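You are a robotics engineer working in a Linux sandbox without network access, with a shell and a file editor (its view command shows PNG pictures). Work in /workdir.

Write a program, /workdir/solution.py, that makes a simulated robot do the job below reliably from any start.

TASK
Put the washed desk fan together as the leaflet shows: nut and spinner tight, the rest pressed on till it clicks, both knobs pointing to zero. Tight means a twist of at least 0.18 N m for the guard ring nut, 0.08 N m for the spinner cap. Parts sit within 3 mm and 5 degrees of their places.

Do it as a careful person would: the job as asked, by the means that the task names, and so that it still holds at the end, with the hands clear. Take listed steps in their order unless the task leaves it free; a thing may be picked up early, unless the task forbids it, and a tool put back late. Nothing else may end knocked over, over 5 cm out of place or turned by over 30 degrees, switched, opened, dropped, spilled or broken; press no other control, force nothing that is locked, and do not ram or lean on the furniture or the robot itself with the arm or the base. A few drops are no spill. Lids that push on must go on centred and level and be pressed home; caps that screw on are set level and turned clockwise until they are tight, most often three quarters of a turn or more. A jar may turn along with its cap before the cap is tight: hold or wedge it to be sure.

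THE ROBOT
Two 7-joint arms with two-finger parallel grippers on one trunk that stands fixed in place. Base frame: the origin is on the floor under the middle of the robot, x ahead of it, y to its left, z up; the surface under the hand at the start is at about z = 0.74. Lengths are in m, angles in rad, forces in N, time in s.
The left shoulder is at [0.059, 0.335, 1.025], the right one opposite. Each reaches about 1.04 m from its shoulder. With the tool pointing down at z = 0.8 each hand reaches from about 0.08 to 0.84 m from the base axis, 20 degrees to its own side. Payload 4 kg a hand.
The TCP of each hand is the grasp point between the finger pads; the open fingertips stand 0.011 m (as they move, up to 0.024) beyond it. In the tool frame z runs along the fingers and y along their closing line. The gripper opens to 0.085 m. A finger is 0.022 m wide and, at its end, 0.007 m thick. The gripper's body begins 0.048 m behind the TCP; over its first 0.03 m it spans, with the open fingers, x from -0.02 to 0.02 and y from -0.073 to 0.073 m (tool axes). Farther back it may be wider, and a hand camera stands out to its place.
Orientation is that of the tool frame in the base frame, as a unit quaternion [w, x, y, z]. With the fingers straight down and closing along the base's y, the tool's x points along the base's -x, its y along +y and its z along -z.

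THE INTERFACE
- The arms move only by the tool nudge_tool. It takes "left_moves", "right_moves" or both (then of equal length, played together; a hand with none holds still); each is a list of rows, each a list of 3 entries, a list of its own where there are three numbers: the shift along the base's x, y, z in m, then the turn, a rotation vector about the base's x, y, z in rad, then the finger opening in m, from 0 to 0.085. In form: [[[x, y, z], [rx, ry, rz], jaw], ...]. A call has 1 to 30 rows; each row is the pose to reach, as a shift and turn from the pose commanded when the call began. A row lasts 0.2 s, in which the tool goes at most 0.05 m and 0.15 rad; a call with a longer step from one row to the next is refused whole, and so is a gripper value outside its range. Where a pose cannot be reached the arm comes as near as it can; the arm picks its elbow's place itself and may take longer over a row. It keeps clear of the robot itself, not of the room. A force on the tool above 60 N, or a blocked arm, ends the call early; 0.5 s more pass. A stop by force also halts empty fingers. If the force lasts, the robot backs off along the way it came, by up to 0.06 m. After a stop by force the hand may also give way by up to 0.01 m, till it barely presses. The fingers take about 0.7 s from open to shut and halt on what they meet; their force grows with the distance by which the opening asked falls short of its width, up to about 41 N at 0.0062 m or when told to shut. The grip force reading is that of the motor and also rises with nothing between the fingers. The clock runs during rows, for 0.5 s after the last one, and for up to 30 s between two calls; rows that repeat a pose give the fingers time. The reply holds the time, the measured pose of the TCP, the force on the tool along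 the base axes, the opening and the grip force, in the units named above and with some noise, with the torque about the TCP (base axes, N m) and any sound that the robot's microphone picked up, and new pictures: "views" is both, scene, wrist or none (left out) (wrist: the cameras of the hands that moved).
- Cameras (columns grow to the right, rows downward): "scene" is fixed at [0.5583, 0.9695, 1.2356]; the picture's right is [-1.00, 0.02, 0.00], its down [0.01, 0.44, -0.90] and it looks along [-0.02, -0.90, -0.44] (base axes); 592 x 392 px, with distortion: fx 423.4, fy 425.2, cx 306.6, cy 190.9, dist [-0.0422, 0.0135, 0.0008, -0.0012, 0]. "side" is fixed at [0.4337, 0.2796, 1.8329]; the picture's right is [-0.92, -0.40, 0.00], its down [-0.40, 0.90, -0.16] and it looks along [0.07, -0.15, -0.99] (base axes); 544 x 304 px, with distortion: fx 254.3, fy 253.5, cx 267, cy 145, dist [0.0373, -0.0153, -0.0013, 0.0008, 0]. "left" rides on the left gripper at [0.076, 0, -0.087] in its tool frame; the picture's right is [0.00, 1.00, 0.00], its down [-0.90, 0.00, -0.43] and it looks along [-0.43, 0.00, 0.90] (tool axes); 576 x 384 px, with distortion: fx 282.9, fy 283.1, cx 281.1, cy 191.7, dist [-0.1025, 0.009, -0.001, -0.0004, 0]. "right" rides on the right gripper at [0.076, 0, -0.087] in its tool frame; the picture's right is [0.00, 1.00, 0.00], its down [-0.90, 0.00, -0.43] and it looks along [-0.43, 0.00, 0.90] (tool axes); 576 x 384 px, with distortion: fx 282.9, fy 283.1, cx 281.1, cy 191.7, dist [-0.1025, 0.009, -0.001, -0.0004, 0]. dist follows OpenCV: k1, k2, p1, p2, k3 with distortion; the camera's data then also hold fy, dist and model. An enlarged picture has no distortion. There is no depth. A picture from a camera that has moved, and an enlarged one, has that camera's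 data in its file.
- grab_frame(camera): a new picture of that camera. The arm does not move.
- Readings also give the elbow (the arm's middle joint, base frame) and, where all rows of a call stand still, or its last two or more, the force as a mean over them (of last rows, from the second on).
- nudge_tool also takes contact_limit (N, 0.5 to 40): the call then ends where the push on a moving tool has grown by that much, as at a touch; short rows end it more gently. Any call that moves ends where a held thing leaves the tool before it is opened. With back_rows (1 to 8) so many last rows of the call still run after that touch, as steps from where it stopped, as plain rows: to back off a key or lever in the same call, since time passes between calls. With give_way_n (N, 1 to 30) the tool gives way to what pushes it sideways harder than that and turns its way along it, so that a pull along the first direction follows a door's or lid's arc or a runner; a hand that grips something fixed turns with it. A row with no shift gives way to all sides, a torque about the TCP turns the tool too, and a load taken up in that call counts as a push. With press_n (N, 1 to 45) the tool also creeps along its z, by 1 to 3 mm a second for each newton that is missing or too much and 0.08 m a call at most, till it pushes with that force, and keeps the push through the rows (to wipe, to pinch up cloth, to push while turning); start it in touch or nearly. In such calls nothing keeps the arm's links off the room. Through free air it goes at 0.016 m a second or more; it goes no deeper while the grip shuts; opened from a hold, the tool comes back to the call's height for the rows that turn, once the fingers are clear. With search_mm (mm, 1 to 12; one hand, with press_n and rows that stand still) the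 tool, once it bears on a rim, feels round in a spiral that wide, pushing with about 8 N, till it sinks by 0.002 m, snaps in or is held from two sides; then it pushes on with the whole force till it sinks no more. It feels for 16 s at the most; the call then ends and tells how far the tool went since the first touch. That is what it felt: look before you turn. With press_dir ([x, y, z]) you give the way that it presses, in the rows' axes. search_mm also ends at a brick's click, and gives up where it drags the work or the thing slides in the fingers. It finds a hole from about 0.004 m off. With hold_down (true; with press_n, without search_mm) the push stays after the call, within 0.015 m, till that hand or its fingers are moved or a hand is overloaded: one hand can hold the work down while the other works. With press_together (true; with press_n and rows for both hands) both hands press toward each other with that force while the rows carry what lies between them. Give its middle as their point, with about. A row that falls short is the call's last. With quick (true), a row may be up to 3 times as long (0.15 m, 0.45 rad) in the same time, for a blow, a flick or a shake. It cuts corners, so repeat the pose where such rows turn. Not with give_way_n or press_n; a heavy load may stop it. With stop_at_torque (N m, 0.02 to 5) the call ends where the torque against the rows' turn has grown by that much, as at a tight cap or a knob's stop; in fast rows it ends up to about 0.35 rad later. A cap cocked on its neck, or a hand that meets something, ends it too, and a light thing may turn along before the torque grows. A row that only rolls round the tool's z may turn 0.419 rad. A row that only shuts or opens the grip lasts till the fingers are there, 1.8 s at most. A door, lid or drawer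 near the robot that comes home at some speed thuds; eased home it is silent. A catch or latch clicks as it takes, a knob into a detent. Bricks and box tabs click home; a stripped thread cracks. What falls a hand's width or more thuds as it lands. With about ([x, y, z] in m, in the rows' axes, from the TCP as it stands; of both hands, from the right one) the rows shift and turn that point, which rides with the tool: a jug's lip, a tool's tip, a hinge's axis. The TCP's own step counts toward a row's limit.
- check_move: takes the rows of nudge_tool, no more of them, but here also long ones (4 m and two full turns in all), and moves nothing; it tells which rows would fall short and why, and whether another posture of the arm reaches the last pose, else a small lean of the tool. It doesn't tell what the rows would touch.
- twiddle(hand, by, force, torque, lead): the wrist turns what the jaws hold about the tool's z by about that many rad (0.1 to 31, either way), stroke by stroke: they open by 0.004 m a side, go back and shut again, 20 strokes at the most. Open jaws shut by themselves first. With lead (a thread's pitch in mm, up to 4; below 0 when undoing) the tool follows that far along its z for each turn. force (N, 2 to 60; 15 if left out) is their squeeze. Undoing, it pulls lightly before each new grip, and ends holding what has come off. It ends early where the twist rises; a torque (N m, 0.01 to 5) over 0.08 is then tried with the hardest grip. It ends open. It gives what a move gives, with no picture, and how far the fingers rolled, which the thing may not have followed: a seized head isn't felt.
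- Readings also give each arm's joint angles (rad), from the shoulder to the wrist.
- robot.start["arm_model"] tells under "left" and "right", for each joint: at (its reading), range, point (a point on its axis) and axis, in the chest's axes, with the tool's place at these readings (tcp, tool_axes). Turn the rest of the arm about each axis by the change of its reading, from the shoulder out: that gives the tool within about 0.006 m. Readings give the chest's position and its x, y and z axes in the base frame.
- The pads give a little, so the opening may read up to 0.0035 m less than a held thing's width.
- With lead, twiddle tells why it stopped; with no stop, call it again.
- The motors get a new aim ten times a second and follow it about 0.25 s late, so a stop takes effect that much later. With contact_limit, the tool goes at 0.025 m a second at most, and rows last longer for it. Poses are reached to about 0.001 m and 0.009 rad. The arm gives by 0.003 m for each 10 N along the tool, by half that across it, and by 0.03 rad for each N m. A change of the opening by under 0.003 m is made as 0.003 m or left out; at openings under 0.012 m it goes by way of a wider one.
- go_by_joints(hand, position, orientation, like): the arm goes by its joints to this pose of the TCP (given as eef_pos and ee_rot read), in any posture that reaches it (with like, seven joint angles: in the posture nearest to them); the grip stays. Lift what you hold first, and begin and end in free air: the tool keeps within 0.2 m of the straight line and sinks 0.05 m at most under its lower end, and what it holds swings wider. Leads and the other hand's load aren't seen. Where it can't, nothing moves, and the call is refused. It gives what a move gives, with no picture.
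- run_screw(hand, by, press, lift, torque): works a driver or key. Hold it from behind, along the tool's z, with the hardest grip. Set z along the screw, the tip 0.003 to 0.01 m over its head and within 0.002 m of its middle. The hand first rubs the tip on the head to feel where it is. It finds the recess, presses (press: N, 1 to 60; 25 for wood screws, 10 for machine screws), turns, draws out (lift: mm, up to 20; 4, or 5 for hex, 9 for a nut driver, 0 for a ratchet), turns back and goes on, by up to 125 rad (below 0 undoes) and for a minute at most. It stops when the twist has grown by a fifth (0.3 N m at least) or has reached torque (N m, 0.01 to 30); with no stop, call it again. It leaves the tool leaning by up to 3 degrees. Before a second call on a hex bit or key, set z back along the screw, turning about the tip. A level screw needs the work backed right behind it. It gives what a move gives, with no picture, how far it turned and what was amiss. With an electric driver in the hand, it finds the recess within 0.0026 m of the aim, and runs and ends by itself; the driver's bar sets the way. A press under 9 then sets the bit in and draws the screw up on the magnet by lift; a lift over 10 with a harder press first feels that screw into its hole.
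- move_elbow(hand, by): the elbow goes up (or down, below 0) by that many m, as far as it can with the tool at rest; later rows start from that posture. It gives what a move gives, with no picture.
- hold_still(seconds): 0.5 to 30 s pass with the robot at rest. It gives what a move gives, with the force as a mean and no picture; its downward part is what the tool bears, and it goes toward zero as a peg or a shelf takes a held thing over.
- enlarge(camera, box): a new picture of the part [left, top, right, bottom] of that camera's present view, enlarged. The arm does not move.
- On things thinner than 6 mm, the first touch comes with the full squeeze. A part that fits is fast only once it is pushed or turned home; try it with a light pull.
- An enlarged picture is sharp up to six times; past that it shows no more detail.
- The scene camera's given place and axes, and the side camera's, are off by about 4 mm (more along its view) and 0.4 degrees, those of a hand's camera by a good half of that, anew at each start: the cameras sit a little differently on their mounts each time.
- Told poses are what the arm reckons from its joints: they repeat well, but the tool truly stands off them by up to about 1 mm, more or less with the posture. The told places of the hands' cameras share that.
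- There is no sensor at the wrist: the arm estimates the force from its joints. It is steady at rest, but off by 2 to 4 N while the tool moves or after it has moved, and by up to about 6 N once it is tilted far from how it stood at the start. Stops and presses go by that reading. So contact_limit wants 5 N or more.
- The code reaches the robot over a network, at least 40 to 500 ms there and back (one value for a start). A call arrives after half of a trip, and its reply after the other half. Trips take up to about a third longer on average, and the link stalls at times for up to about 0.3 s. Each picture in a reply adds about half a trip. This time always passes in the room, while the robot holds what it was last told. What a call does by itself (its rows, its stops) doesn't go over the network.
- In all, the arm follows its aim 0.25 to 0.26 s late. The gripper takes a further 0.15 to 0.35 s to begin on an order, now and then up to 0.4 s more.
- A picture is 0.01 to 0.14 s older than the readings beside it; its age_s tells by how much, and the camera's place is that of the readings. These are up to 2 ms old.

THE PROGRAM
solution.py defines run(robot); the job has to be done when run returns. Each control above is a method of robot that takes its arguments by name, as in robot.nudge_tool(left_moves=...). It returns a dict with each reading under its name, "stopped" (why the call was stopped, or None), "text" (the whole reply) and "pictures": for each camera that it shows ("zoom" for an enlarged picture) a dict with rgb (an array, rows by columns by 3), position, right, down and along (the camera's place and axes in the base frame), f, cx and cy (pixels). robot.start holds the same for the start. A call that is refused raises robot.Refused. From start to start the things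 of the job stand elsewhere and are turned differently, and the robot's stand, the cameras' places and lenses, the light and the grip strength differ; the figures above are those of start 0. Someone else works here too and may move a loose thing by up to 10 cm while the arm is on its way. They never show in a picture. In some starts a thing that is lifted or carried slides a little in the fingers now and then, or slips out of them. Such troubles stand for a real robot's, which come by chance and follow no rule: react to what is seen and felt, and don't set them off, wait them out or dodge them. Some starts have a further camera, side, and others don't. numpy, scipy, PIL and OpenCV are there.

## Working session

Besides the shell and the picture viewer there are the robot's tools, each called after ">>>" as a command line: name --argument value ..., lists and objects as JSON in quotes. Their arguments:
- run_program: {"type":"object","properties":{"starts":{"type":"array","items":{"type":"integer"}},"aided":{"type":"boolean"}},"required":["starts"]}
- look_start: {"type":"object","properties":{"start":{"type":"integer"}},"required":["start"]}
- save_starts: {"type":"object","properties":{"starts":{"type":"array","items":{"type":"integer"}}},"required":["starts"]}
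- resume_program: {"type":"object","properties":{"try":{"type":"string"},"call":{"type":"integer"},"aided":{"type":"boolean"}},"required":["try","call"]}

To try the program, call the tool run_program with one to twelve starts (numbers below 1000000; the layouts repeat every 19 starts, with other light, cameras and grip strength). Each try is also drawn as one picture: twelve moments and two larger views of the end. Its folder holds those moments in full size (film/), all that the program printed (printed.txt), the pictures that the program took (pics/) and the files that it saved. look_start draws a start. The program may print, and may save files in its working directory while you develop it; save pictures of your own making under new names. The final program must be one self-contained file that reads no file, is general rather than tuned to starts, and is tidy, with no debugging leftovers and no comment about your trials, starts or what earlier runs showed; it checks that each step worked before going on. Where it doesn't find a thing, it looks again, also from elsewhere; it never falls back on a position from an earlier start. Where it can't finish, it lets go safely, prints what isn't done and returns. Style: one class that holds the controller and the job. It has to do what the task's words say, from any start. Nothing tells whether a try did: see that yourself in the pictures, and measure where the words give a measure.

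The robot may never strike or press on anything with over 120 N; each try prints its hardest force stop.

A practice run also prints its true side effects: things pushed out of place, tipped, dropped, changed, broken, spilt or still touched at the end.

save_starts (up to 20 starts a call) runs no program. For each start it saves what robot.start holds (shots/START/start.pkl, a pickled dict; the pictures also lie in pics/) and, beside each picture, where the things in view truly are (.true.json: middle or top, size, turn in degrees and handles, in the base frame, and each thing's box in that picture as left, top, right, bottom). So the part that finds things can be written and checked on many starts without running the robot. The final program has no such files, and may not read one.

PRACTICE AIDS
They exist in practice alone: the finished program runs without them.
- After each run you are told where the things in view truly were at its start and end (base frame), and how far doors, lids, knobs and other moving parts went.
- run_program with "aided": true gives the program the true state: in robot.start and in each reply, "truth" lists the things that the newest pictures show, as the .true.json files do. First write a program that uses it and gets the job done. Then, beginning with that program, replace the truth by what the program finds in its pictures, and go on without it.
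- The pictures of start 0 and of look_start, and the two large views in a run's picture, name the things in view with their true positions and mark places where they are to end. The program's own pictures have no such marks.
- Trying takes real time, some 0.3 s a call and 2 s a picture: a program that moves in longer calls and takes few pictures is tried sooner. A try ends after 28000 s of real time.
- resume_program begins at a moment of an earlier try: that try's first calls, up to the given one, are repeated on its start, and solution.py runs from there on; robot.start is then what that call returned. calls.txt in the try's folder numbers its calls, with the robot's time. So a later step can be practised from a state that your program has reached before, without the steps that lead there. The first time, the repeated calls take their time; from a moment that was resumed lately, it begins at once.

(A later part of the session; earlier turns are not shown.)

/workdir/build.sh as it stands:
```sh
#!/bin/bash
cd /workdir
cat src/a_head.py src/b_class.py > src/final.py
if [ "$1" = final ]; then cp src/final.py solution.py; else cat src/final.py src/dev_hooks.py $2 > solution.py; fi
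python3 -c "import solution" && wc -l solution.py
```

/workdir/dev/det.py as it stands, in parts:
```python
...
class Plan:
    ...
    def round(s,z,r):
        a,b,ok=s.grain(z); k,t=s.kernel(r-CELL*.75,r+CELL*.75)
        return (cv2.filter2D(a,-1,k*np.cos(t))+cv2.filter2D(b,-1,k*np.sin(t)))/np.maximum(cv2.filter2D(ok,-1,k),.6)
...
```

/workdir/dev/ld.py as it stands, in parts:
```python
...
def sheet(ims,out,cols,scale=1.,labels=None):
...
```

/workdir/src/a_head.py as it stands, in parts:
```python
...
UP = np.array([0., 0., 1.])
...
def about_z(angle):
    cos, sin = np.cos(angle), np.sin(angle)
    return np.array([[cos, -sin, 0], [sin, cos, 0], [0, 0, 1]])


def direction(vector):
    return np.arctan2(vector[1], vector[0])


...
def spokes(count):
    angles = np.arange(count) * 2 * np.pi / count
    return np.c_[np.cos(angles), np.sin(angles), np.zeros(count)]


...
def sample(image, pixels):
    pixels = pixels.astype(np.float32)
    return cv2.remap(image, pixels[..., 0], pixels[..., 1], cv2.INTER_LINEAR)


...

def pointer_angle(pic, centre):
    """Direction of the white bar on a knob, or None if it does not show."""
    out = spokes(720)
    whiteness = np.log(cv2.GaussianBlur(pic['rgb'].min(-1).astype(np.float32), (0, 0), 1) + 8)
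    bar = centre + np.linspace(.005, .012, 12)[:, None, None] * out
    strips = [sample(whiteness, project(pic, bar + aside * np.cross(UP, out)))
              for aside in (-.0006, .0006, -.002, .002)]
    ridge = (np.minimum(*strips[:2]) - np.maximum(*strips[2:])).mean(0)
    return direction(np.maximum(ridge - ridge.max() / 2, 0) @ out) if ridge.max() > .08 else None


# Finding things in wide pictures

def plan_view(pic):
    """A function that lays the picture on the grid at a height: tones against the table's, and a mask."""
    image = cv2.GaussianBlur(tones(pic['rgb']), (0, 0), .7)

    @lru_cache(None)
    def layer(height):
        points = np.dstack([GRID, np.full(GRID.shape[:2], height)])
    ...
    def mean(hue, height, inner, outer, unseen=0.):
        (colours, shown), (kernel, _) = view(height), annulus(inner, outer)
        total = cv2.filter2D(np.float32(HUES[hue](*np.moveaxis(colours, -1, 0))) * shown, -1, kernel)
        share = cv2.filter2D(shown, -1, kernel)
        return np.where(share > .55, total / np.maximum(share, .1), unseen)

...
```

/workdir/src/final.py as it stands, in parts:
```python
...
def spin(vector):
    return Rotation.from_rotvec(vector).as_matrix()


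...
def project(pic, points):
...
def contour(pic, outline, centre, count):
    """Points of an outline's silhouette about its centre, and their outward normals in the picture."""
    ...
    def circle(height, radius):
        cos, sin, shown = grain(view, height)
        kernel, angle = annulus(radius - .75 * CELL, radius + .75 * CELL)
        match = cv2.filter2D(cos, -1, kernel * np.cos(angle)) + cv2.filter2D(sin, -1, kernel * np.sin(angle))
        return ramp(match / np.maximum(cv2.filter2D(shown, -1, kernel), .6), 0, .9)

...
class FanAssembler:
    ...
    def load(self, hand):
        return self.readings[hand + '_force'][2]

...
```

>>> run_program --starts '[8,0]' --aided true

```text
start 8: the program ran to its end; ended at 1041 s after 472 calls; force stops 0; side effects: dfan front is still touched; picture: runs/013_start8/film.png
truly, at the start (base frame, m): desk fan base middle [0.541, 0.031, 0.835], turned -94.0 degrees; rear fan guard middle [0.558, 0.387, 0.762], turned 91.0 degrees; fan rotor middle [0.455, -0.18, 0.758], turned -163.0 degrees; speed knob middle [0.41, 0.406, 0.752], turned 47.0 degrees; timer knob middle [0.509, 0.278, 0.752], turned -85.0 degrees; guard ring nut middle [0.593, 0.243, 0.751], turned 11.0 degrees; spinner cap middle [0.418, -0.296, 0.752], turned -93.0 degrees; front fan guard middle [0.591, -0.267, 0.771], turned -93.0 degrees; hub cover middle [0.414, 0.231, 0.753], turned 87.0 degrees; fan drying tray middle [0.532, -0.232, 0.745], turned -93.0 degrees; fan drying tray middle [0.522, 0.33, 0.745], turned -90.0 degrees
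truly, at the end (base frame, m): desk fan base middle [0.543, 0.033, 0.835], turned -96.0 degrees; rear fan guard middle [0.573, 0.03, 0.888], turned 47.0 degrees; fan rotor middle [0.573, 0.03, 0.906], turned -150.0 degrees; speed knob middle [0.483, 0.08, 0.779], turned -97.0 degrees; timer knob middle [0.475, 0.0, 0.779], turned -98.0 degrees; guard ring nut middle [0.573, 0.03, 0.88], turned 31.0 degrees; spinner cap middle [0.573, 0.03, 0.928], turned -63.0 degrees; front fan guard middle [0.428, -0.452, 1.04], turned -109.0 degrees; hub cover middle [0.414, 0.231, 0.753], turned 87.0 degrees; fan drying tray middle [0.522, 0.33, 0.745], turned -90.0 degrees; green toddler t-shirt middle [0.55, 0.619, 0.762], its own corners (two of the hem, then the upper outer ends) [[0.595, 0.563, 0.756], [0.564, 0.566, 0.741], [0.579, 0.623, 0.741], [0.446, 0.566, 0.741]], the middle of its top edge [0.534, 0.654, 0.744], 23% lying open; fan drying tray middle [0.532, -0.232, 0.745], turned -93.0 degrees
Trouble: the fan is no longer where it was seen.
Trouble: the fan is no longer where it was seen.
Trouble: the fan is no longer where it was seen.
Trouble: the fan is no longer where it was seen.
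Trouble: the fan is no longer where it was seen.
Giving up: one step failed again and again.
Not done: front guard, hub cover.

start 0: the program ran to its end; ended at 830 s after 405 calls; force stops 0; side effects: dfan rotor is still touched; picture: runs/013_start0/film.png
truly, at the start (base frame, m): desk fan base middle [0.715, 0.056, 0.835], turned 89.0 degrees; rear fan guard middle [0.686, 0.426, 0.762], turned 179.0 degrees; fan rotor middle [0.544, -0.148, 0.758], turned -164.0 degrees; speed knob middle [0.524, 0.495, 0.752], turned -175.0 degrees; timer knob middle [0.532, 0.399, 0.752], turned -126.0 degrees; guard ring nut middle [0.702, 0.297, 0.751], turned -143.0 degrees; spinner cap middle [0.548, -0.276, 0.752], turned -27.0 degrees; front fan guard middle [0.68, -0.236, 0.771], turned -94.0 degrees; hub cover middle [0.507, 0.324, 0.753], turned -91.0 degrees; fan drying tray middle [0.621, -0.201, 0.745], turned -94.0 degrees; fan drying tray middle [0.622, 0.393, 0.745], turned -91.0 degrees
truly, at the end (base frame, m): desk fan base middle [0.623, 0.084, 0.835], turned 85.0 degrees; rear fan guard middle [0.594, 0.087, 0.888], turned 147.0 degrees; fan rotor middle [0.424, -0.451, 1.052], turned 172.0 degrees; speed knob middle [0.684, 0.038, 0.779], turned 84.0 degrees; timer knob middle [0.69, 0.118, 0.779], turned 85.0 degrees; guard ring nut middle [0.593, 0.086, 0.88], turned -111.0 degrees; spinner cap middle [0.548, -0.276, 0.752], turned -27.0 degrees; front fan guard middle [0.68, -0.236, 0.771], turned -94.0 degrees; hub cover middle [0.507, 0.324, 0.753], turned -91.0 degrees; fan drying tray middle [0.622, 0.393, 0.745], turned -91.0 degrees; green toddler t-shirt middle [0.649, 0.67, 0.762], its own corners (two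 of the hem, then the upper outer ends) [[0.695, 0.614, 0.756], [0.663, 0.617, 0.741], [0.678, 0.673, 0.741], [0.546, 0.616, 0.741]], the middle of its top edge [0.634, 0.704, 0.744], 23% lying open
Trouble: the fan is no longer where it was seen.
Trouble: the fan is no longer where it was seen.
Trouble: the fan is no longer where it was seen.
Trouble: the fan is no longer where it was seen.
Trouble: the fan is no longer where it was seen.
Giving up: one step failed again and again.
Not done: rotor, spinner, front guard, hub cover.
```

```bash
cd /workdir && grep -v "^ *[0-9.]* #[0-9]*       \. " runs/013_start8/log.txt | cut -c1-150 | sed -n '1,150p' | grep -v -E "> (release|plan_grasp|check_hold|pick|insert|sight_place|inspect)" | cut -c8- | head -112
```

```text
#0 > survey
#18   trays [(array([ 0.534, -0.232]), -0.05235987901687622), (array([0.53, 0.33]), 0.0)]
#18 > find_fan
#24     fit[0] see_dials disc [0.4792 0.0725 0.77  ] d [-0.7  0.6  0. ] tilt 0.000 share 1.00
#25     fit[1] see_dials disc [ 0.4726 -0.0071  0.77  ] d [-1.4  0.8  0. ] tilt 0.000 share 1.00
#25   axis [0.5706 0.0248] yaw -94.7
#25 > calibrate
#29     fit[2] locate rear guard [0.5587 0.3837 0.78  ] d [ 0.7 -0.3  0. ] tilt 0.000 share 0.94
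#32     fit[3] calibrate rear guard [0.5613 0.3867 0.7794] d [ 2.5  3.  -0.6] tilt 0.000 share 0.91
#34     fit[4] calibrate rear guard [0.5612 0.3869 0.7793] d [ 2.5  3.1 -0.7] tilt 0.000 share 0.96
#37     fit[5] calibrate rear guard [0.5624 0.3864 0.78  ] d [3.7 2.6 0. ] tilt 0.000 share 0.99
#40     fit[6] calibrate rear guard [0.5553 0.3871 0.7785] d [-3.4  3.3 -1.5] tilt 0.000 share 0.95
#43     fit[7] calibrate rear guard [0.5561 0.3878 0.7789] d [-2.7  4.  -1.1] tilt 0.000 share 0.90
#45     fit[8] calibrate rear guard [0.556  0.3877 0.7789] d [-2.7  4.  -1.1] tilt 0.000 share 0.90
#45   mount {'left': array([-1.8, -0.3, -1. , -0. , -3.9, -5.4]), 'right': array([0., 0., 0., 0., 0., 0.])}
#45 > calibrate
#51     fit[9] locate rotor [ 0.454  -0.1808  0.772 ] d [ 0.  -0.8  0. ] tilt 0.000 share 0.99
#54     fit[10] calibrate rotor [ 0.4557 -0.1803  0.7738] d [1.7 0.5 1.8] tilt 0.000 share 0.99
#56     fit[11] calibrate rotor [ 0.4559 -0.1803  0.7741] d [1.8 0.5 2.1] tilt 0.000 share 0.95
#59     fit[12] calibrate rotor [ 0.4562 -0.18    0.7735] d [2.1 0.9 1.5] tilt 0.000 share 0.97
#62     fit[13] calibrate rotor [ 0.4538 -0.1792  0.7744] d [-0.2  1.7  2.4] tilt 0.000 share 0.98
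#65     fit[14] calibrate rotor [ 0.4531 -0.1779  0.7713] d [-0.9  2.9 -0.7] tilt 0.000 share 1.00
#67     fit[15] calibrate rotor [ 0.4538 -0.1792  0.7738] d [-0.2  1.6  1.8] tilt 0.000 share 0.99
#67   mount {'left': array([-1.8, -0.3, -1. , -0. , -3.9, -5.4]), 'right': array([-0.6, -1.8,  1.8, -0.3, -1.2,  1.3])}
#67 > find_fan
#75     fit[16] see_dials disc [0.4811 0.0755 0.77  ] d [-0.9 -0.4  0. ] tilt 0.000 share 1.00
#76     fit[17] see_dials disc [ 0.4748 -0.0044  0.77  ] d [-1.2 -0.5  0. ] tilt 0.000 share 1.00
#76   axis [0.5727 0.0281] yaw -94.5
#76 > shift_base
#76 > fit speed knob
#80     fit[18] locate speed knob [0.4107 0.4055 0.761 ] d [-1.3 -0.5  0. ] tilt 0.000 share 0.99
#80   plan lean 0.00 twist -0.74 top [0.     0.     0.0111]
#83     fit[19] pick speed knob [0.4108 0.4061 0.761 ] d [0.1 0.6 0. ] tilt 0.000 share 0.97
#90     fit[20] check_hold speed knob [0.4094 0.4068 0.7596] d [-1.4  0.9 -1.6] tilt 0.012 share 0.92
#90   hold [0.0004 0.     0.011 ] lean -0.001 view (array([-0.0013, -0.0001,  0.0126]), np.float64(-0.013463344755439538))
#94     fit[21] sight_place disc [0.4812 0.0753 0.77  ] d [ 0.1 -0.1  0. ] tilt 0.000 share 1.00
#94   axis [0.5728 0.028 ] yaw -94.5
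#97     fit[22] check_hold speed knob [0.4822 0.0748 0.8069] d [ 1.3  0.2 -1.2] tilt -0.023 share 0.94
#97   hold [0.0004 0.     0.011 ] lean -0.001 view (array([-0.0013, -0.0001,  0.0126]), np.float64(-0.013463344755439538))
#101   proud 1.7 off [-0.6  0.2]
#101 > push left 18
#108 > press speed knob
#114     fit[23] inspect speed knob [0.482  0.0751 0.7875] d [ 0.7 -0.2  0.5] tilt 0.000 share 0.80
#116 > push right 52
#123   *** heard: snap
#128     fit[24] inspect speed knob [0.4818 0.0753 0.7896] d [ 0.6 -0.   2.6] tilt 0.000 share 0.76
#128   TRUE speed knob [0.481, 0.076, 0.779] -96.0 0 [0.77, 0.787]
#128   TRUE desk fan base [0.542, 0.031, 0.835] -95.0 0 [0.74, 0.93]
#128 > fit timer knob
#134     fit[25] locate speed knob [0.5099 0.2773 0.761 ] d [-0.1 -0.7  0. ] tilt 0.000 share 0.69
#134   plan lean 0.00 twist -2.08 top [0.     0.     0.0111]
#137     fit[26] pick speed knob [0.5097 0.2775 0.761 ] d [-0.2  0.2  0. ] tilt 0.000 share 0.93
#144     fit[27] check_hold speed knob [0.5096 0.2776 0.76  ] d [ 0.   0.  -1.1] tilt -0.047 share 0.96
#144   hold [-0.0007  0.      0.011 ] lean 0.004 view (array([-0.0007,  0.    ,  0.0121]), np.float64(0.05113546326281736))
#148     fit[28] sight_place disc [ 0.475  -0.0044  0.77  ] d [0.1 0.1 0. ] tilt 0.000 share 1.00
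#148   axis [0.5729 0.028 ] yaw -94.5
#151     fit[29] check_hold speed knob [ 0.4755 -0.0042  0.8062] d [ 0.7  0.4 -1.3] tilt -0.018 share 0.97
#151   hold [-0.0007  0.      0.011 ] lean 0.004 view (array([-0.0007,  0.    ,  0.0121]), np.float64(0.05113546326281736))
#155   proud 1.6 off [-0.1 -0. ]
#155 > push left 18
#161 > press timer knob
#164     fit[30] inspect speed knob [ 0.4762 -0.0052  0.7884] d [ 1.2 -0.9  1.4] tilt 0.000 share 0.77
#166 > push left 52
#170   *** heard: snap
#175     fit[31] inspect speed knob [ 0.475  -0.0046  0.7947] d [-0.  -0.2  7.7] tilt 0.000 share 0.89
#175   TRUE timer knob [0.475, -0.004, 0.779] -97.0 0 [0.77, 0.787]
#175   TRUE desk fan base [0.542, 0.031, 0.835] -94.0 0 [0.74, 0.93]
#175 > fit rear guard
#179     fit[32] locate rear guard [0.559  0.3874 0.78  ] d [-1.  -0.6  0. ] tilt 0.000 share 0.99
#179   plan lean 0.00 twist -0.11 top [ 0.     -0.0785  0.0136]
#182     fit[33] pick rear guard [0.5585 0.3876 0.78  ] d [-0.5  0.2  0. ] tilt 0.000 share 0.88
#189     fit[34] check_hold rear guard [0.5582 0.3873 0.7797] d [-0.2  0.2 -0.4] tilt -0.002 share 0.82
#189   hold [-0.0004 -0.0785  0.0137] lean -0.006 view (array([-0.0006, -0.0787,  0.014 ]), np.float64(-0.0043014909267468))
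#193     fit[35] sight_place boss [0.5718 0.0284 0.888 ] d [-1.1  0.4  0. ] tilt 0.000 share 0.80
#193   axis [0.5718 0.0284] yaw -94.5
#196     fit[36] check_hold rear guard [0.5709 0.0291 0.9357] d [-0.3  0.1 -0.3] tilt 0.002 share 0.73
#196   hold [-0.0004 -0.0785  0.0137] lean -0.006 view (array([-0.0006, -0.0787,  0.014 ]), np.float64(-0.0043014909267468))
#200   proud -0.6 off [-0.3 -0.9]
#205     fit[37] inspect rear guard [0.5717 0.0281 0.9063] d [-0.1 -0.3  0.3] tilt 0.000 share 0.64
#205   TRUE rear fan guard [0.572, 0.028, 0.888] 48.0 0 [0.87, 0.906]
#205   TRUE desk fan base [0.542, 0.031, 0.835] -94.0 0 [0.74, 0.93]
#205 > fit ring nut
#208     fit[38] locate ring nut [0.5939 0.2422 0.758 ] d [-0.1  0.2  0. ] tilt 0.000 share 0.99
#208   plan lean 0.00 twist -0.88 top [0.    0.    0.011]
#211     fit[39] pick ring nut [0.5937 0.2427 0.758 ] d [-0.2  0.4  0. ] tilt 0.000 share 0.96
#218     fit[40] check_hold ring nut [0.5929 0.2435 0.7562] d [-0.5  1.3 -1.7] tilt -0.032 share 0.93
#218   hold [-0.0004  0.      0.0117] lean 0.002 view (array([-0.0018, -0.0002,  0.0134]), np.float64(0.034181597285599066))
#222     fit[41] sight_place boss [0.5719 0.0281 0.888 ] d [ 0.2 -0.4  0. ] tilt 0.000 share 0.70
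#222   axis [0.5719 0.0281] yaw -94.5
#225     fit[42] check_hold ring nut [0.5714 0.0284 0.9123] d [-0.8  0.5 -1.4] tilt -0.027 share 0.85
#225   hold [-0.0004  0.      0.0117] lean 0.002 view (array([-0.0018, -0.0002,  0.0134]), np.float64(0.034181597285599066))
#229   proud -0.3 off [-0.1 -0.1]
#231 > screw ring nut
#234     fit[43] inspect ring nut [0.5716 0.0284 0.8925] d [-0.3  0.4 -0.5] tilt 0.000 share 0.94
#235     fit[44] screw boss [0.5719 0.0283 0.888 ] d [-0.1  0.3  0. ] tilt 0.000 share 0.78
#244 > tighten left
#253     fit[45] inspect ring nut [0.5729 0.0302 0.8864] d [ 1.1  1.9 -0.6] tilt 0.000 share 0.98
#253   TRUE guard ring nut [0.573, 0.03, 0.88] 31.0 0 [0.873, 0.887]
#253   TRUE desk fan base [0.543, 0.033, 0.835] -95.0 0 [0.74, 0.93]
#253 > fit rotor
#259     fit[46] locate rotor [ 0.4549 -0.1796  0.772 ] d [-1.1  0.4  0. ] tilt 0.000 share 0.99
#259   plan lean 0.00 twist -0.05 top [0.     0.     0.0141]
#262     fit[47] pick rotor [ 0.4547 -0.1798  0.772 ] d [-0.2 -0.2  0. ] tilt 0.000 share 0.97
#268     fit[48] check_hold rotor [ 0.4527 -0.1804  0.7684] d [-2.  -0.6 -3.7] tilt -0.002 share 0.93
#268   hold [0.0005 0.     0.0151] lean 0.003 view (array([-0.0017, -0.0001,  0.0188]), np.float64(0.0048265338897643725))
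#272     fit[49] sight_place ring nut [0.5729 0.0302 0.887 ] d [1.1 1.9 0. ] tilt 0.000 share 0.50
#272   axis [0.5729 0.0302] yaw -94.5
#275     fit[50] check_hold rotor [0.5724 0.0286 0.9671] d [-1.  -1.1 -2.3] tilt 0.009 share 0.93
#275   hold [0.0012 0.0004 0.0138] lean -0.012 view (array([-0.0009,  0.0003,  0.0174]), np.float64(-0.010073831716111713))
```

```bash
cd /workdir && cat > dev/show.py <<'EOF'
"""show.py RUN i j k ... : draw recorded fits (refit with the present code if R=1)"""
import sys,os,pickle; sys.path[:0]=['src','dev']
from final import *; from ld import sheet
def rec(run): return pickle.load(open('/workdir/runs/%s/rec.pkl'%run,'rb'))
def pic_of(r): return dict(r['pic'],rgb=cv2.imdecode(r['pic']['rgb'],1))
def drawn(r,outline=None,res=None):
    pic=pic_of(r); top,tilt,share=(res or r['r'])[:3]; P,_=contour(pic,outline or r['outline'],top,60)
    if r['kw'].get('hinge') is not None: P=P@spin(r['kw']['hinge']*tilt).T
    im=pic['rgb'].copy()
    for p in project(pic,top+P): cv2.circle(im,(int(round(p[0])),int(round(p[1]))),1,(255,0,0),-1)
    return im
if __name__=='__main__':
    ims=[];lab=[]
    for a in sys.argv[1:]:
        if '_' in a: R=rec(a); run=a; continue
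        r=R[int(a)]; ims.append(drawn(r)); lab.append('%s %s %s %s %.2f'%(run,a,r['who'],r['nm'],r['r'][2]))
    sheet(ims,'/tmp/m.png',int(os.environ.get('C',4)),float(os.environ.get('S',.62)),lab)
EOF
grep -h "fit\[" runs/013_start0/log.txt | grep -E "sight_place" | cut -c1-130;  grep -h "fit\[" runs/013_start8/log.txt | grep -E "sight_place" | cut -c1-130 | tail -5
```

```text
 181.2 #114     fit[24] sight_place disc [0.6887 0.0446 0.77  ] d [-0.2 -0.1  0. ] tilt 0.000 share 1.00
 239.1 #150     fit[30] sight_place disc [0.69   0.1244 0.77  ] d [ 0.  -0.1  0. ] tilt 0.000 share 1.00
 313.5 #199     fit[37] sight_place boss [0.5955 0.0857 0.888 ] d [ 1.1 -0.3  0. ] tilt 0.000 share 0.84
 352.6 #228     fit[43] sight_place boss [0.5952 0.0854 0.888 ] d [-0.3 -0.3  0. ] tilt 0.000 share 0.85
 626.0 #277     fit[51] sight_place ring nut [0.602  0.0807 0.887 ] d [ 6.1 -4.6  0. ] tilt 0.000 share 0.19
 677.6 #310     fit[56] sight_place ring nut [0.6004 0.0819 0.887 ] d [ 7.1 -4.   0. ] tilt 0.000 share 0.22
 726.5 #341     fit[61] sight_place ring nut [0.6005 0.0812 0.887 ] d [ 7.3 -4.6  0. ] tilt 0.000 share 0.24
 775.7 #372     fit[66] sight_place ring nut [0.6011 0.0897 0.887 ] d [7.9 4.  0. ] tilt 0.000 share 0.25
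 824.7 #403     fit[71] sight_place ring nut [0.5932 0.0868 0.887 ] d [-0.2  1.1  0. ] tilt 0.000 share 0.35
 836.5 #343     fit[63] sight_place rotor [0.5681 0.0306 0.92  ] d [-5.6  0.5  0. ] tilt 0.000 share 0.34
 890.2 #377     fit[68] sight_place rotor [0.5737 0.0297 0.92  ] d [ 0.1 -0.2  0. ] tilt 0.000 share 0.30
 939.2 #408     fit[73] sight_place rotor [0.5736 0.0299 0.92  ] d [ 0.1 -0.1  0. ] tilt 0.000 share 0.30
 987.4 #439     fit[78] sight_place rotor [0.5737 0.0292 0.92  ] d [ 0.3 -0.6  0. ] tilt 0.000 share 0.36
1036.4 #470     fit[83] sight_place rotor [0.5734 0.0305 0.92  ] d [-0.2  0.6  0. ] tilt 0.000 share 0.37
```

```bash
cd /workdir && python3 dev/show.py 013_start0 37 43 51 71 013_start8 49 63 78 83 24 25 31 37 && sed -n '/> fit speed knob/,/TRUE speed/p' runs/013_start8/log.txt | grep -E "  \. |\*\*\*" | sed -n '11,36p' | cut -c8-135; sed -n '/> screw ring nut/,/TRUE guard/p' runs/013_start8/log.txt | grep -E "  \. |\*\*\*" | tail -15 | sed 's/the twist at the wrist rose.*/twist/; s/stopped in //' | cut -c8-215
```

```text
#91       . left [0.4106 0.4057 0.8224] F [-0.1, 1.3, -0.4] Tz 0.04 gap 0.0275 q7 0.792   
#92       . left [0.4102 0.4062 0.9762] F [0.0, 1.4, -0.2] Tz 0.12 gap 0.0275 q7 0.754   
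#93       . left [0.5411 0.0843 0.9752] F [0.4, 1.0, 0.6] Tz 0.18 gap 0.0275 q7 2.307   
#95       . left [0.4819 0.0755 0.9735] F [0.6, 1.8, 1.7] Tz 0.09 gap 0.0275 q7 2.222   
#96       . left [0.4812 0.0747 0.8191] F [-0.2, 1.7, 1.0] Tz -0.02 gap 0.0275 q7 2.126 {'contact_limit': 10}  
#98       . left [0.4821 0.076  0.8148] F [0.2, -0.1, 0.0] Tz 0.13 gap 0.0275 q7 2.135 {'contact_limit': 10}  
#99       . left [0.4815 0.0752 0.8123] F [0.4, 0.9, 0.5] Tz 0.26 gap 0.0275 q7 2.128 {'contact_limit': 10}  
#100       . left [0.4817 0.0751 0.8089] F [0.2, 0.7, 0.3] Tz 0.16 gap 0.0275 q7 2.108 {'contact_limit': 10}  
#101       . left [0.481  0.0757 0.7997] F [-1.6, 1.1, 2.3] Tz 0.16 gap 0.0275 q7 2.119 {'contact_limit': 7}  STOP stopped in ro
#102       . left [0.481  0.0757 0.7995] F [-3.0, 2.0, 7.3] Tz 0.16 gap 0.0275 q7 2.117   
#103       . left [0.4809 0.0757 0.7994] F [-4.5, 3.1, 13.1] Tz 0.17 gap 0.0275 q7 2.115   
#104       . left [0.4809 0.0757 0.7994] F [-5.0, 3.5, 15.1] Tz 0.16 gap 0.0275 q7 2.115   
#105       . left [0.4809 0.0757 0.7993] F [-6.0, 4.2, 18.9] Tz 0.16 gap 0.0275 q7 2.114   
#106       . left [0.481  0.0757 0.7996] F [-1.2, 0.8, 1.9] Tz 0.15 gap 0.0275 q7 2.117   
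#107       . left [0.481  0.0757 0.7996] F [-1.1, 0.8, 1.3] Tz 0.16 gap 0.0399 q7 2.117   
#108       . left [0.4806 0.0757 0.8393] F [0.3, 0.9, 0.2] Tz -0.09 gap 0.0399 q7 2.142   
#109       . left [0.4809 0.0754 1.0801] F [-0.4, 1.3, 1.0] Tz -0.06 gap 0.0399 q7 2.258   
#110       . left [0.4273 0.4055 1.0795] F [-0.5, 0.7, 1.0] Tz -0.14 gap 0.0399 q7 0.342   
#111       . left [0.4204 0.4506 1.08  ] F [-0.6, 0.5, 0.5] Tz 0.0 gap 0.0399 q7 0.007   
#112       . right [0.5166 0.0265 1.0794] F [1.5, -0.1, 1.7] Tz -0.03 gap 0.0 q7 1.431   
#113       . right [0.5174 0.0258 0.9598] F [2.1, 0.1, 0.1] Tz 0.08 gap 0.0 q7 1.391   
#115       . right [0.4804 0.0761 0.9606] F [1.8, -0.6, 0.3] Tz -0.08 gap 0.0 q7 1.288   
#116       . right [0.4818 0.075  0.8125] F [0.5, -0.8, 2.1] Tz 0.06 gap 0.0 q7 1.264 {'contact_limit': 8}  STOP stopped in row 
#117       . right [0.4819 0.075  0.8124] F [-0.6, -2.0, 6.3] Tz 0.06 gap 0.0 q7 1.262   
#118       . right [0.4819 0.0751 0.8123] F [-2.2, -3.7, 11.3] Tz 0.07 gap 0.0 q7 1.262   
#119       . right [0.4819 0.0751 0.8122] F [-3.4, -5.0, 16.0] Tz 0.06 gap 0.0 q7 1.262   
#238       . left [0.5716 0.0277 0.9089] F [0.0, 0.5, 0.4] Tz 0.05 gap 0.0568 q7 -0.077 {'contact_limit': 10}  
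#239       . left [0.5722 0.0287 0.9058] F [0.0, 1.0, 0.7] Tz 0.13 gap 0.0568 q7 -0.086 {'contact_limit': 10}  
#240       . left [0.5717 0.0278 0.9037] F [0.4, 0.6, 1.4] Tz 0.09 gap 0.0672 q7 2.224 {'by': 12.0, 'force': 15, 'lead': 1.0, 'torque': 0.2} {'fingers rolled': 12.008, 'strokes': 5} 
#241       . left [0.5716 0.0276 0.9021] F [-0.1, 0.8, 0.7] Tz 0.18 gap 0.0672 q7 1.724 {'by': 12.0, 'force': 15, 'lead': 1.0, 'torque': 0.2} {'fingers rolled': 12.008, 'strokes': 5} 
#242       . left [0.5729 0.0295 0.8999] F [0.3, 0.8, 0.6] Tz 0.16 gap 0.0668 q7 1.216 {'by': 12.0, 'force': 15, 'lead': 1.0, 'torque': 0.2} {'fingers rolled': 12.008, 'strokes': 5} 
#243       . left [0.5729 0.0296 0.9001] F [0.0, 1.8, 0.8] Tz 0.05 gap 0.0668 q7 0.131 {'by': 12.0, 'force': 15, 'lead': 1.0, 'torque': 0.2} {'fingers rolled': 1.745, 'strokes': 4} STOP twist
#244       . left [0.573  0.0299 0.9002] F [0.1, 1.3, 0.0] Tz -0.05 gap 0.0668 q7 0.147 {'by': 2.0, 'force': 15, 'lead': 1.0, 'torque': 0.2} {'fingers rolled': 0.0, 'strokes': 2} STOP twist
#245       . left [0.5733 0.0296 0.9004] F [0.4, -0.4, 0.5] Tz -0.03 gap 0.0668 q7 -0.047   
#246       . left [0.5737 0.0298 0.9005] F [3.6, 1.0, 0.4] Tz 0.2 gap 0.0461 q7 -0.047   
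#247       . left [0.5735 0.03   0.9003] F [1.5, 1.6, 0.7] Tz 0.02 gap 0.0461 q7 -0.031 {'press_n': 12, 'stop_at_torque': 0.4}  STOP row 8 (left hand): the torque grew by the amount asked; the commanded pose 
#248       . left [0.5737 0.0297 0.9003] F [0.4, 2.2, 1.3] Tz -0.31 gap 0.0461 q7 -0.037   
#249       . left [0.5738 0.0296 0.9003] F [0.4, 1.2, 1.2] Tz -0.01 gap 0.058 q7 -0.038   
#250       . left [0.5741 0.03   0.951 ] F [0.2, 0.7, -0.2] Tz -0.24 gap 0.0576 q7 -0.035   
#251       . left [0.5738 0.0299 0.9594] F [0.7, 0.2, 0.2] Tz -0.05 gap 0.0576 q7 -0.035   
#252       . left [0.5199 0.0575 0.9603] F [0.7, 0.0, 0.6] Tz 0.06 gap 0.058 q7 -0.047   
```

View /tmp/m.png

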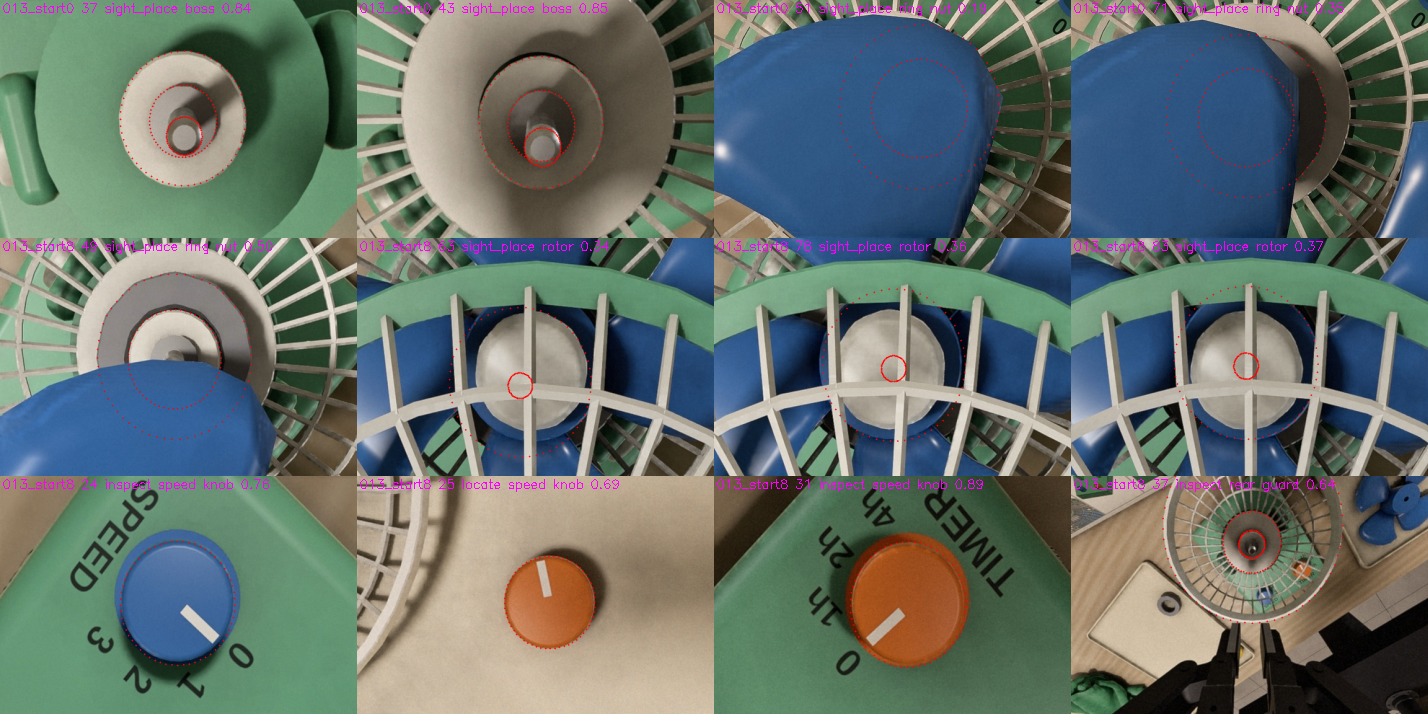

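```bash
cd /workdir && python3 - <<'EOF'
p='src/a_head.py'; s=open(p).read()
a=s.index('def pointer_angle'); b=s.index('# Finding things in wide pictures')
s=s[:a]+'''def pointer_angle(pic, centre):
    """Direction of the white bar on a knob, or None if it does not show."""
    whiteness = np.log(cv2.GaussianBlur(pic['rgb'].min(-1).astype(np.float32), (0, 0), 1) + 8)
    out, radii = spokes(360), np.linspace(.0045, .0115, 15)
    strips = [sample(whiteness, project(pic, centre + radii[:, None, None] * out + aside * np.cross(UP, out)))
              for aside in (-.0005, .0005, -.0022, .0022)]
    ridge = (np.minimum(*strips[:2]) - np.maximum(*strips[2:])).mean(0)
    if ridge.max() < .08:
        return None
    angle, across = direction(np.maximum(ridge - ridge.max() / 2, 0) @ out), np.linspace(-.0024, .0024, 97)
    along, aside = about_z(angle).T[:2]
    slope = np.gradient(sample(whiteness, project(
        pic, centre + radii[:, None, None] * along + across[:, None] * aside)), axis=1)
    edges = [np.maximum(sign * slope - .4 * (sign * slope).max(1, keepdims=True), 1e-9) for sign in (1, -1)]
    middle = sum(edge @ across / edge.sum(1) for edge in edges) / 2
    return angle + np.median((middle[7:] - middle[:-7]) / (radii[7] - radii[0]))


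'''+s[b:]
open(p,'w').write(s)
EOF
./build.sh; cat > /tmp/q.py <<'EOF'
import sys; sys.path[:0]=['dev']
from show import *
for run,tr in (('013_start8',(137,5)),('013_start0',(-85,-36))):
    print(run,tr,[(i,r['who'][:5],round(float(np.degrees(pointer_angle(pic_of(r),r['r'][0]))),1)) for i,r in enumerate(rec(run)) if 'knob' in r['nm']])
EOF
python3 /tmp/q.py; python3 dev/show.py 013_start8 20 22 40 42 48 50 36 62;  sed -n '/> fit rotor/,/> fit front/p' runs/013_start8/log.txt | grep -E "proud|search|fit\[|rolled|hold " | cut -c8-190 | tail -19
```

```text
1145 solution.py
013_start8 (137, 5) [(18, 'locat', 136.9), (19, 'pick', 136.7), (20, 'check', 136.7), (22, 'check', -4.7), (23, 'inspe', -5.6), (24, 'inspe', -5.6), (25, 'locat', 5.5), (26, 'pick', 5.2), (27, 'check', 6.5), (29, 'check', -5.4), (30, 'inspe', -6.6), (31, 'inspe', -6.8)]
013_start0 (-85, -36) [(21, 'locat', -85.0), (22, 'pick', -84.9), (23, 'check', -84.8), (25, 'check', 177.7), (26, 'inspe', 178.1), (27, 'locat', -35.6), (28, 'pick', -35.6), (29, 'check', -36.3), (31, 'check', 179.1), (32, 'inspe', 179.1), (33, 'inspe', 179.0)]
#272     fit[49] sight_place ring nut [0.5729 0.0302 0.887 ] d [1.1 1.9 0. ] tilt 0.000 share 0.50
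#275     fit[50] check_hold rotor [0.5724 0.0286 0.9671] d [-1.  -1.1 -2.3] tilt 0.009 share 0.93
#275   hold [0.0012 0.0004 0.0138] lean -0.012 view (array([-0.0009,  0.0003,  0.0174]), np.float64(-0.010073831716111713))
#279   proud 1.3 off [ 0.7 -0.1]
#284     fit[51] inspect rotor [0.5729 0.0298 0.9195] d [-0.  -0.3 -0.5] tilt 0.000 share 0.94
#288     fit[52] locate spinner [ 0.4181 -0.2958  0.76  ] d [ 0.1 -1.8  0. ] tilt 0.000 share 1.00
#291     fit[53] pick spinner [ 0.4182 -0.296   0.76  ] d [ 0.1 -0.2  0. ] tilt 0.000 share 1.00
#298     fit[54] check_hold spinner [ 0.415  -0.2964  0.7563] d [-3.3 -0.5 -3.8] tilt 0.092 share 0.95
#298   hold [-0.0001  0.      0.0114] lean -0.002 view (array([-0.0035,  0.0002,  0.0152]), np.float64(-0.09439546809658256))
#302     fit[55] sight_place rotor [0.573  0.0299 0.92  ] d [ 0.1 -0.3  0. ] tilt 0.000 share 0.91
#305     fit[56] check_hold spinner [0.5704 0.0282 0.9545] d [-2.3 -1.7 -3.5] tilt 0.071 share 0.95
#305   hold [-0.0001  0.      0.0114] lean -0.002 view (array([-0.0035,  0.0002,  0.0152]), np.float64(-0.09439546809658256))
#309   proud -0.1 off [0.7 0.7]
#314     fit[57] inspect spinner [0.5736 0.0303 0.9405] d [0.6 0.4 1.5] tilt 0.000 share 1.00
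#315     fit[58] screw rotor [0.5737 0.0301 0.92  ] d [0.7 0.2 0. ] tilt 0.000 share 0.49
#320       . right [0.5733 0.0302 0.9515] F [0.7, 1.5, -1.2] Tz -0.02 gap 0.0411 q7 -2.436 {'by': 12.0, 'force': 15, 'lead': 1.0, 'torque': 0.14} {'fingers rolled': 12.008, 'strokes':
#321       . right [0.5731 0.0302 0.9512] F [0.2, -0.2, 1.3] Tz 0.03 gap 0.0411 q7 -0.03 {'by': 12.0, 'force': 15, 'lead': 1.0, 'torque': 0.14} {'fingers rolled': 6.65, 'strokes': 5} 
#322       . right [0.5731 0.0301 0.9514] F [1.1, 1.0, -0.3] Tz 0.01 gap 0.0417 q7 -0.14 {'by': 2.0, 'force': 15, 'lead': 1.0, 'torque': 0.14} {'fingers rolled': 0.035, 'strokes': 2} 
#325     fit[59] inspect spinner [0.5735 0.0303 0.9375] d [-0.2  0.2  1.5] tilt 0.000 share 1.00
```

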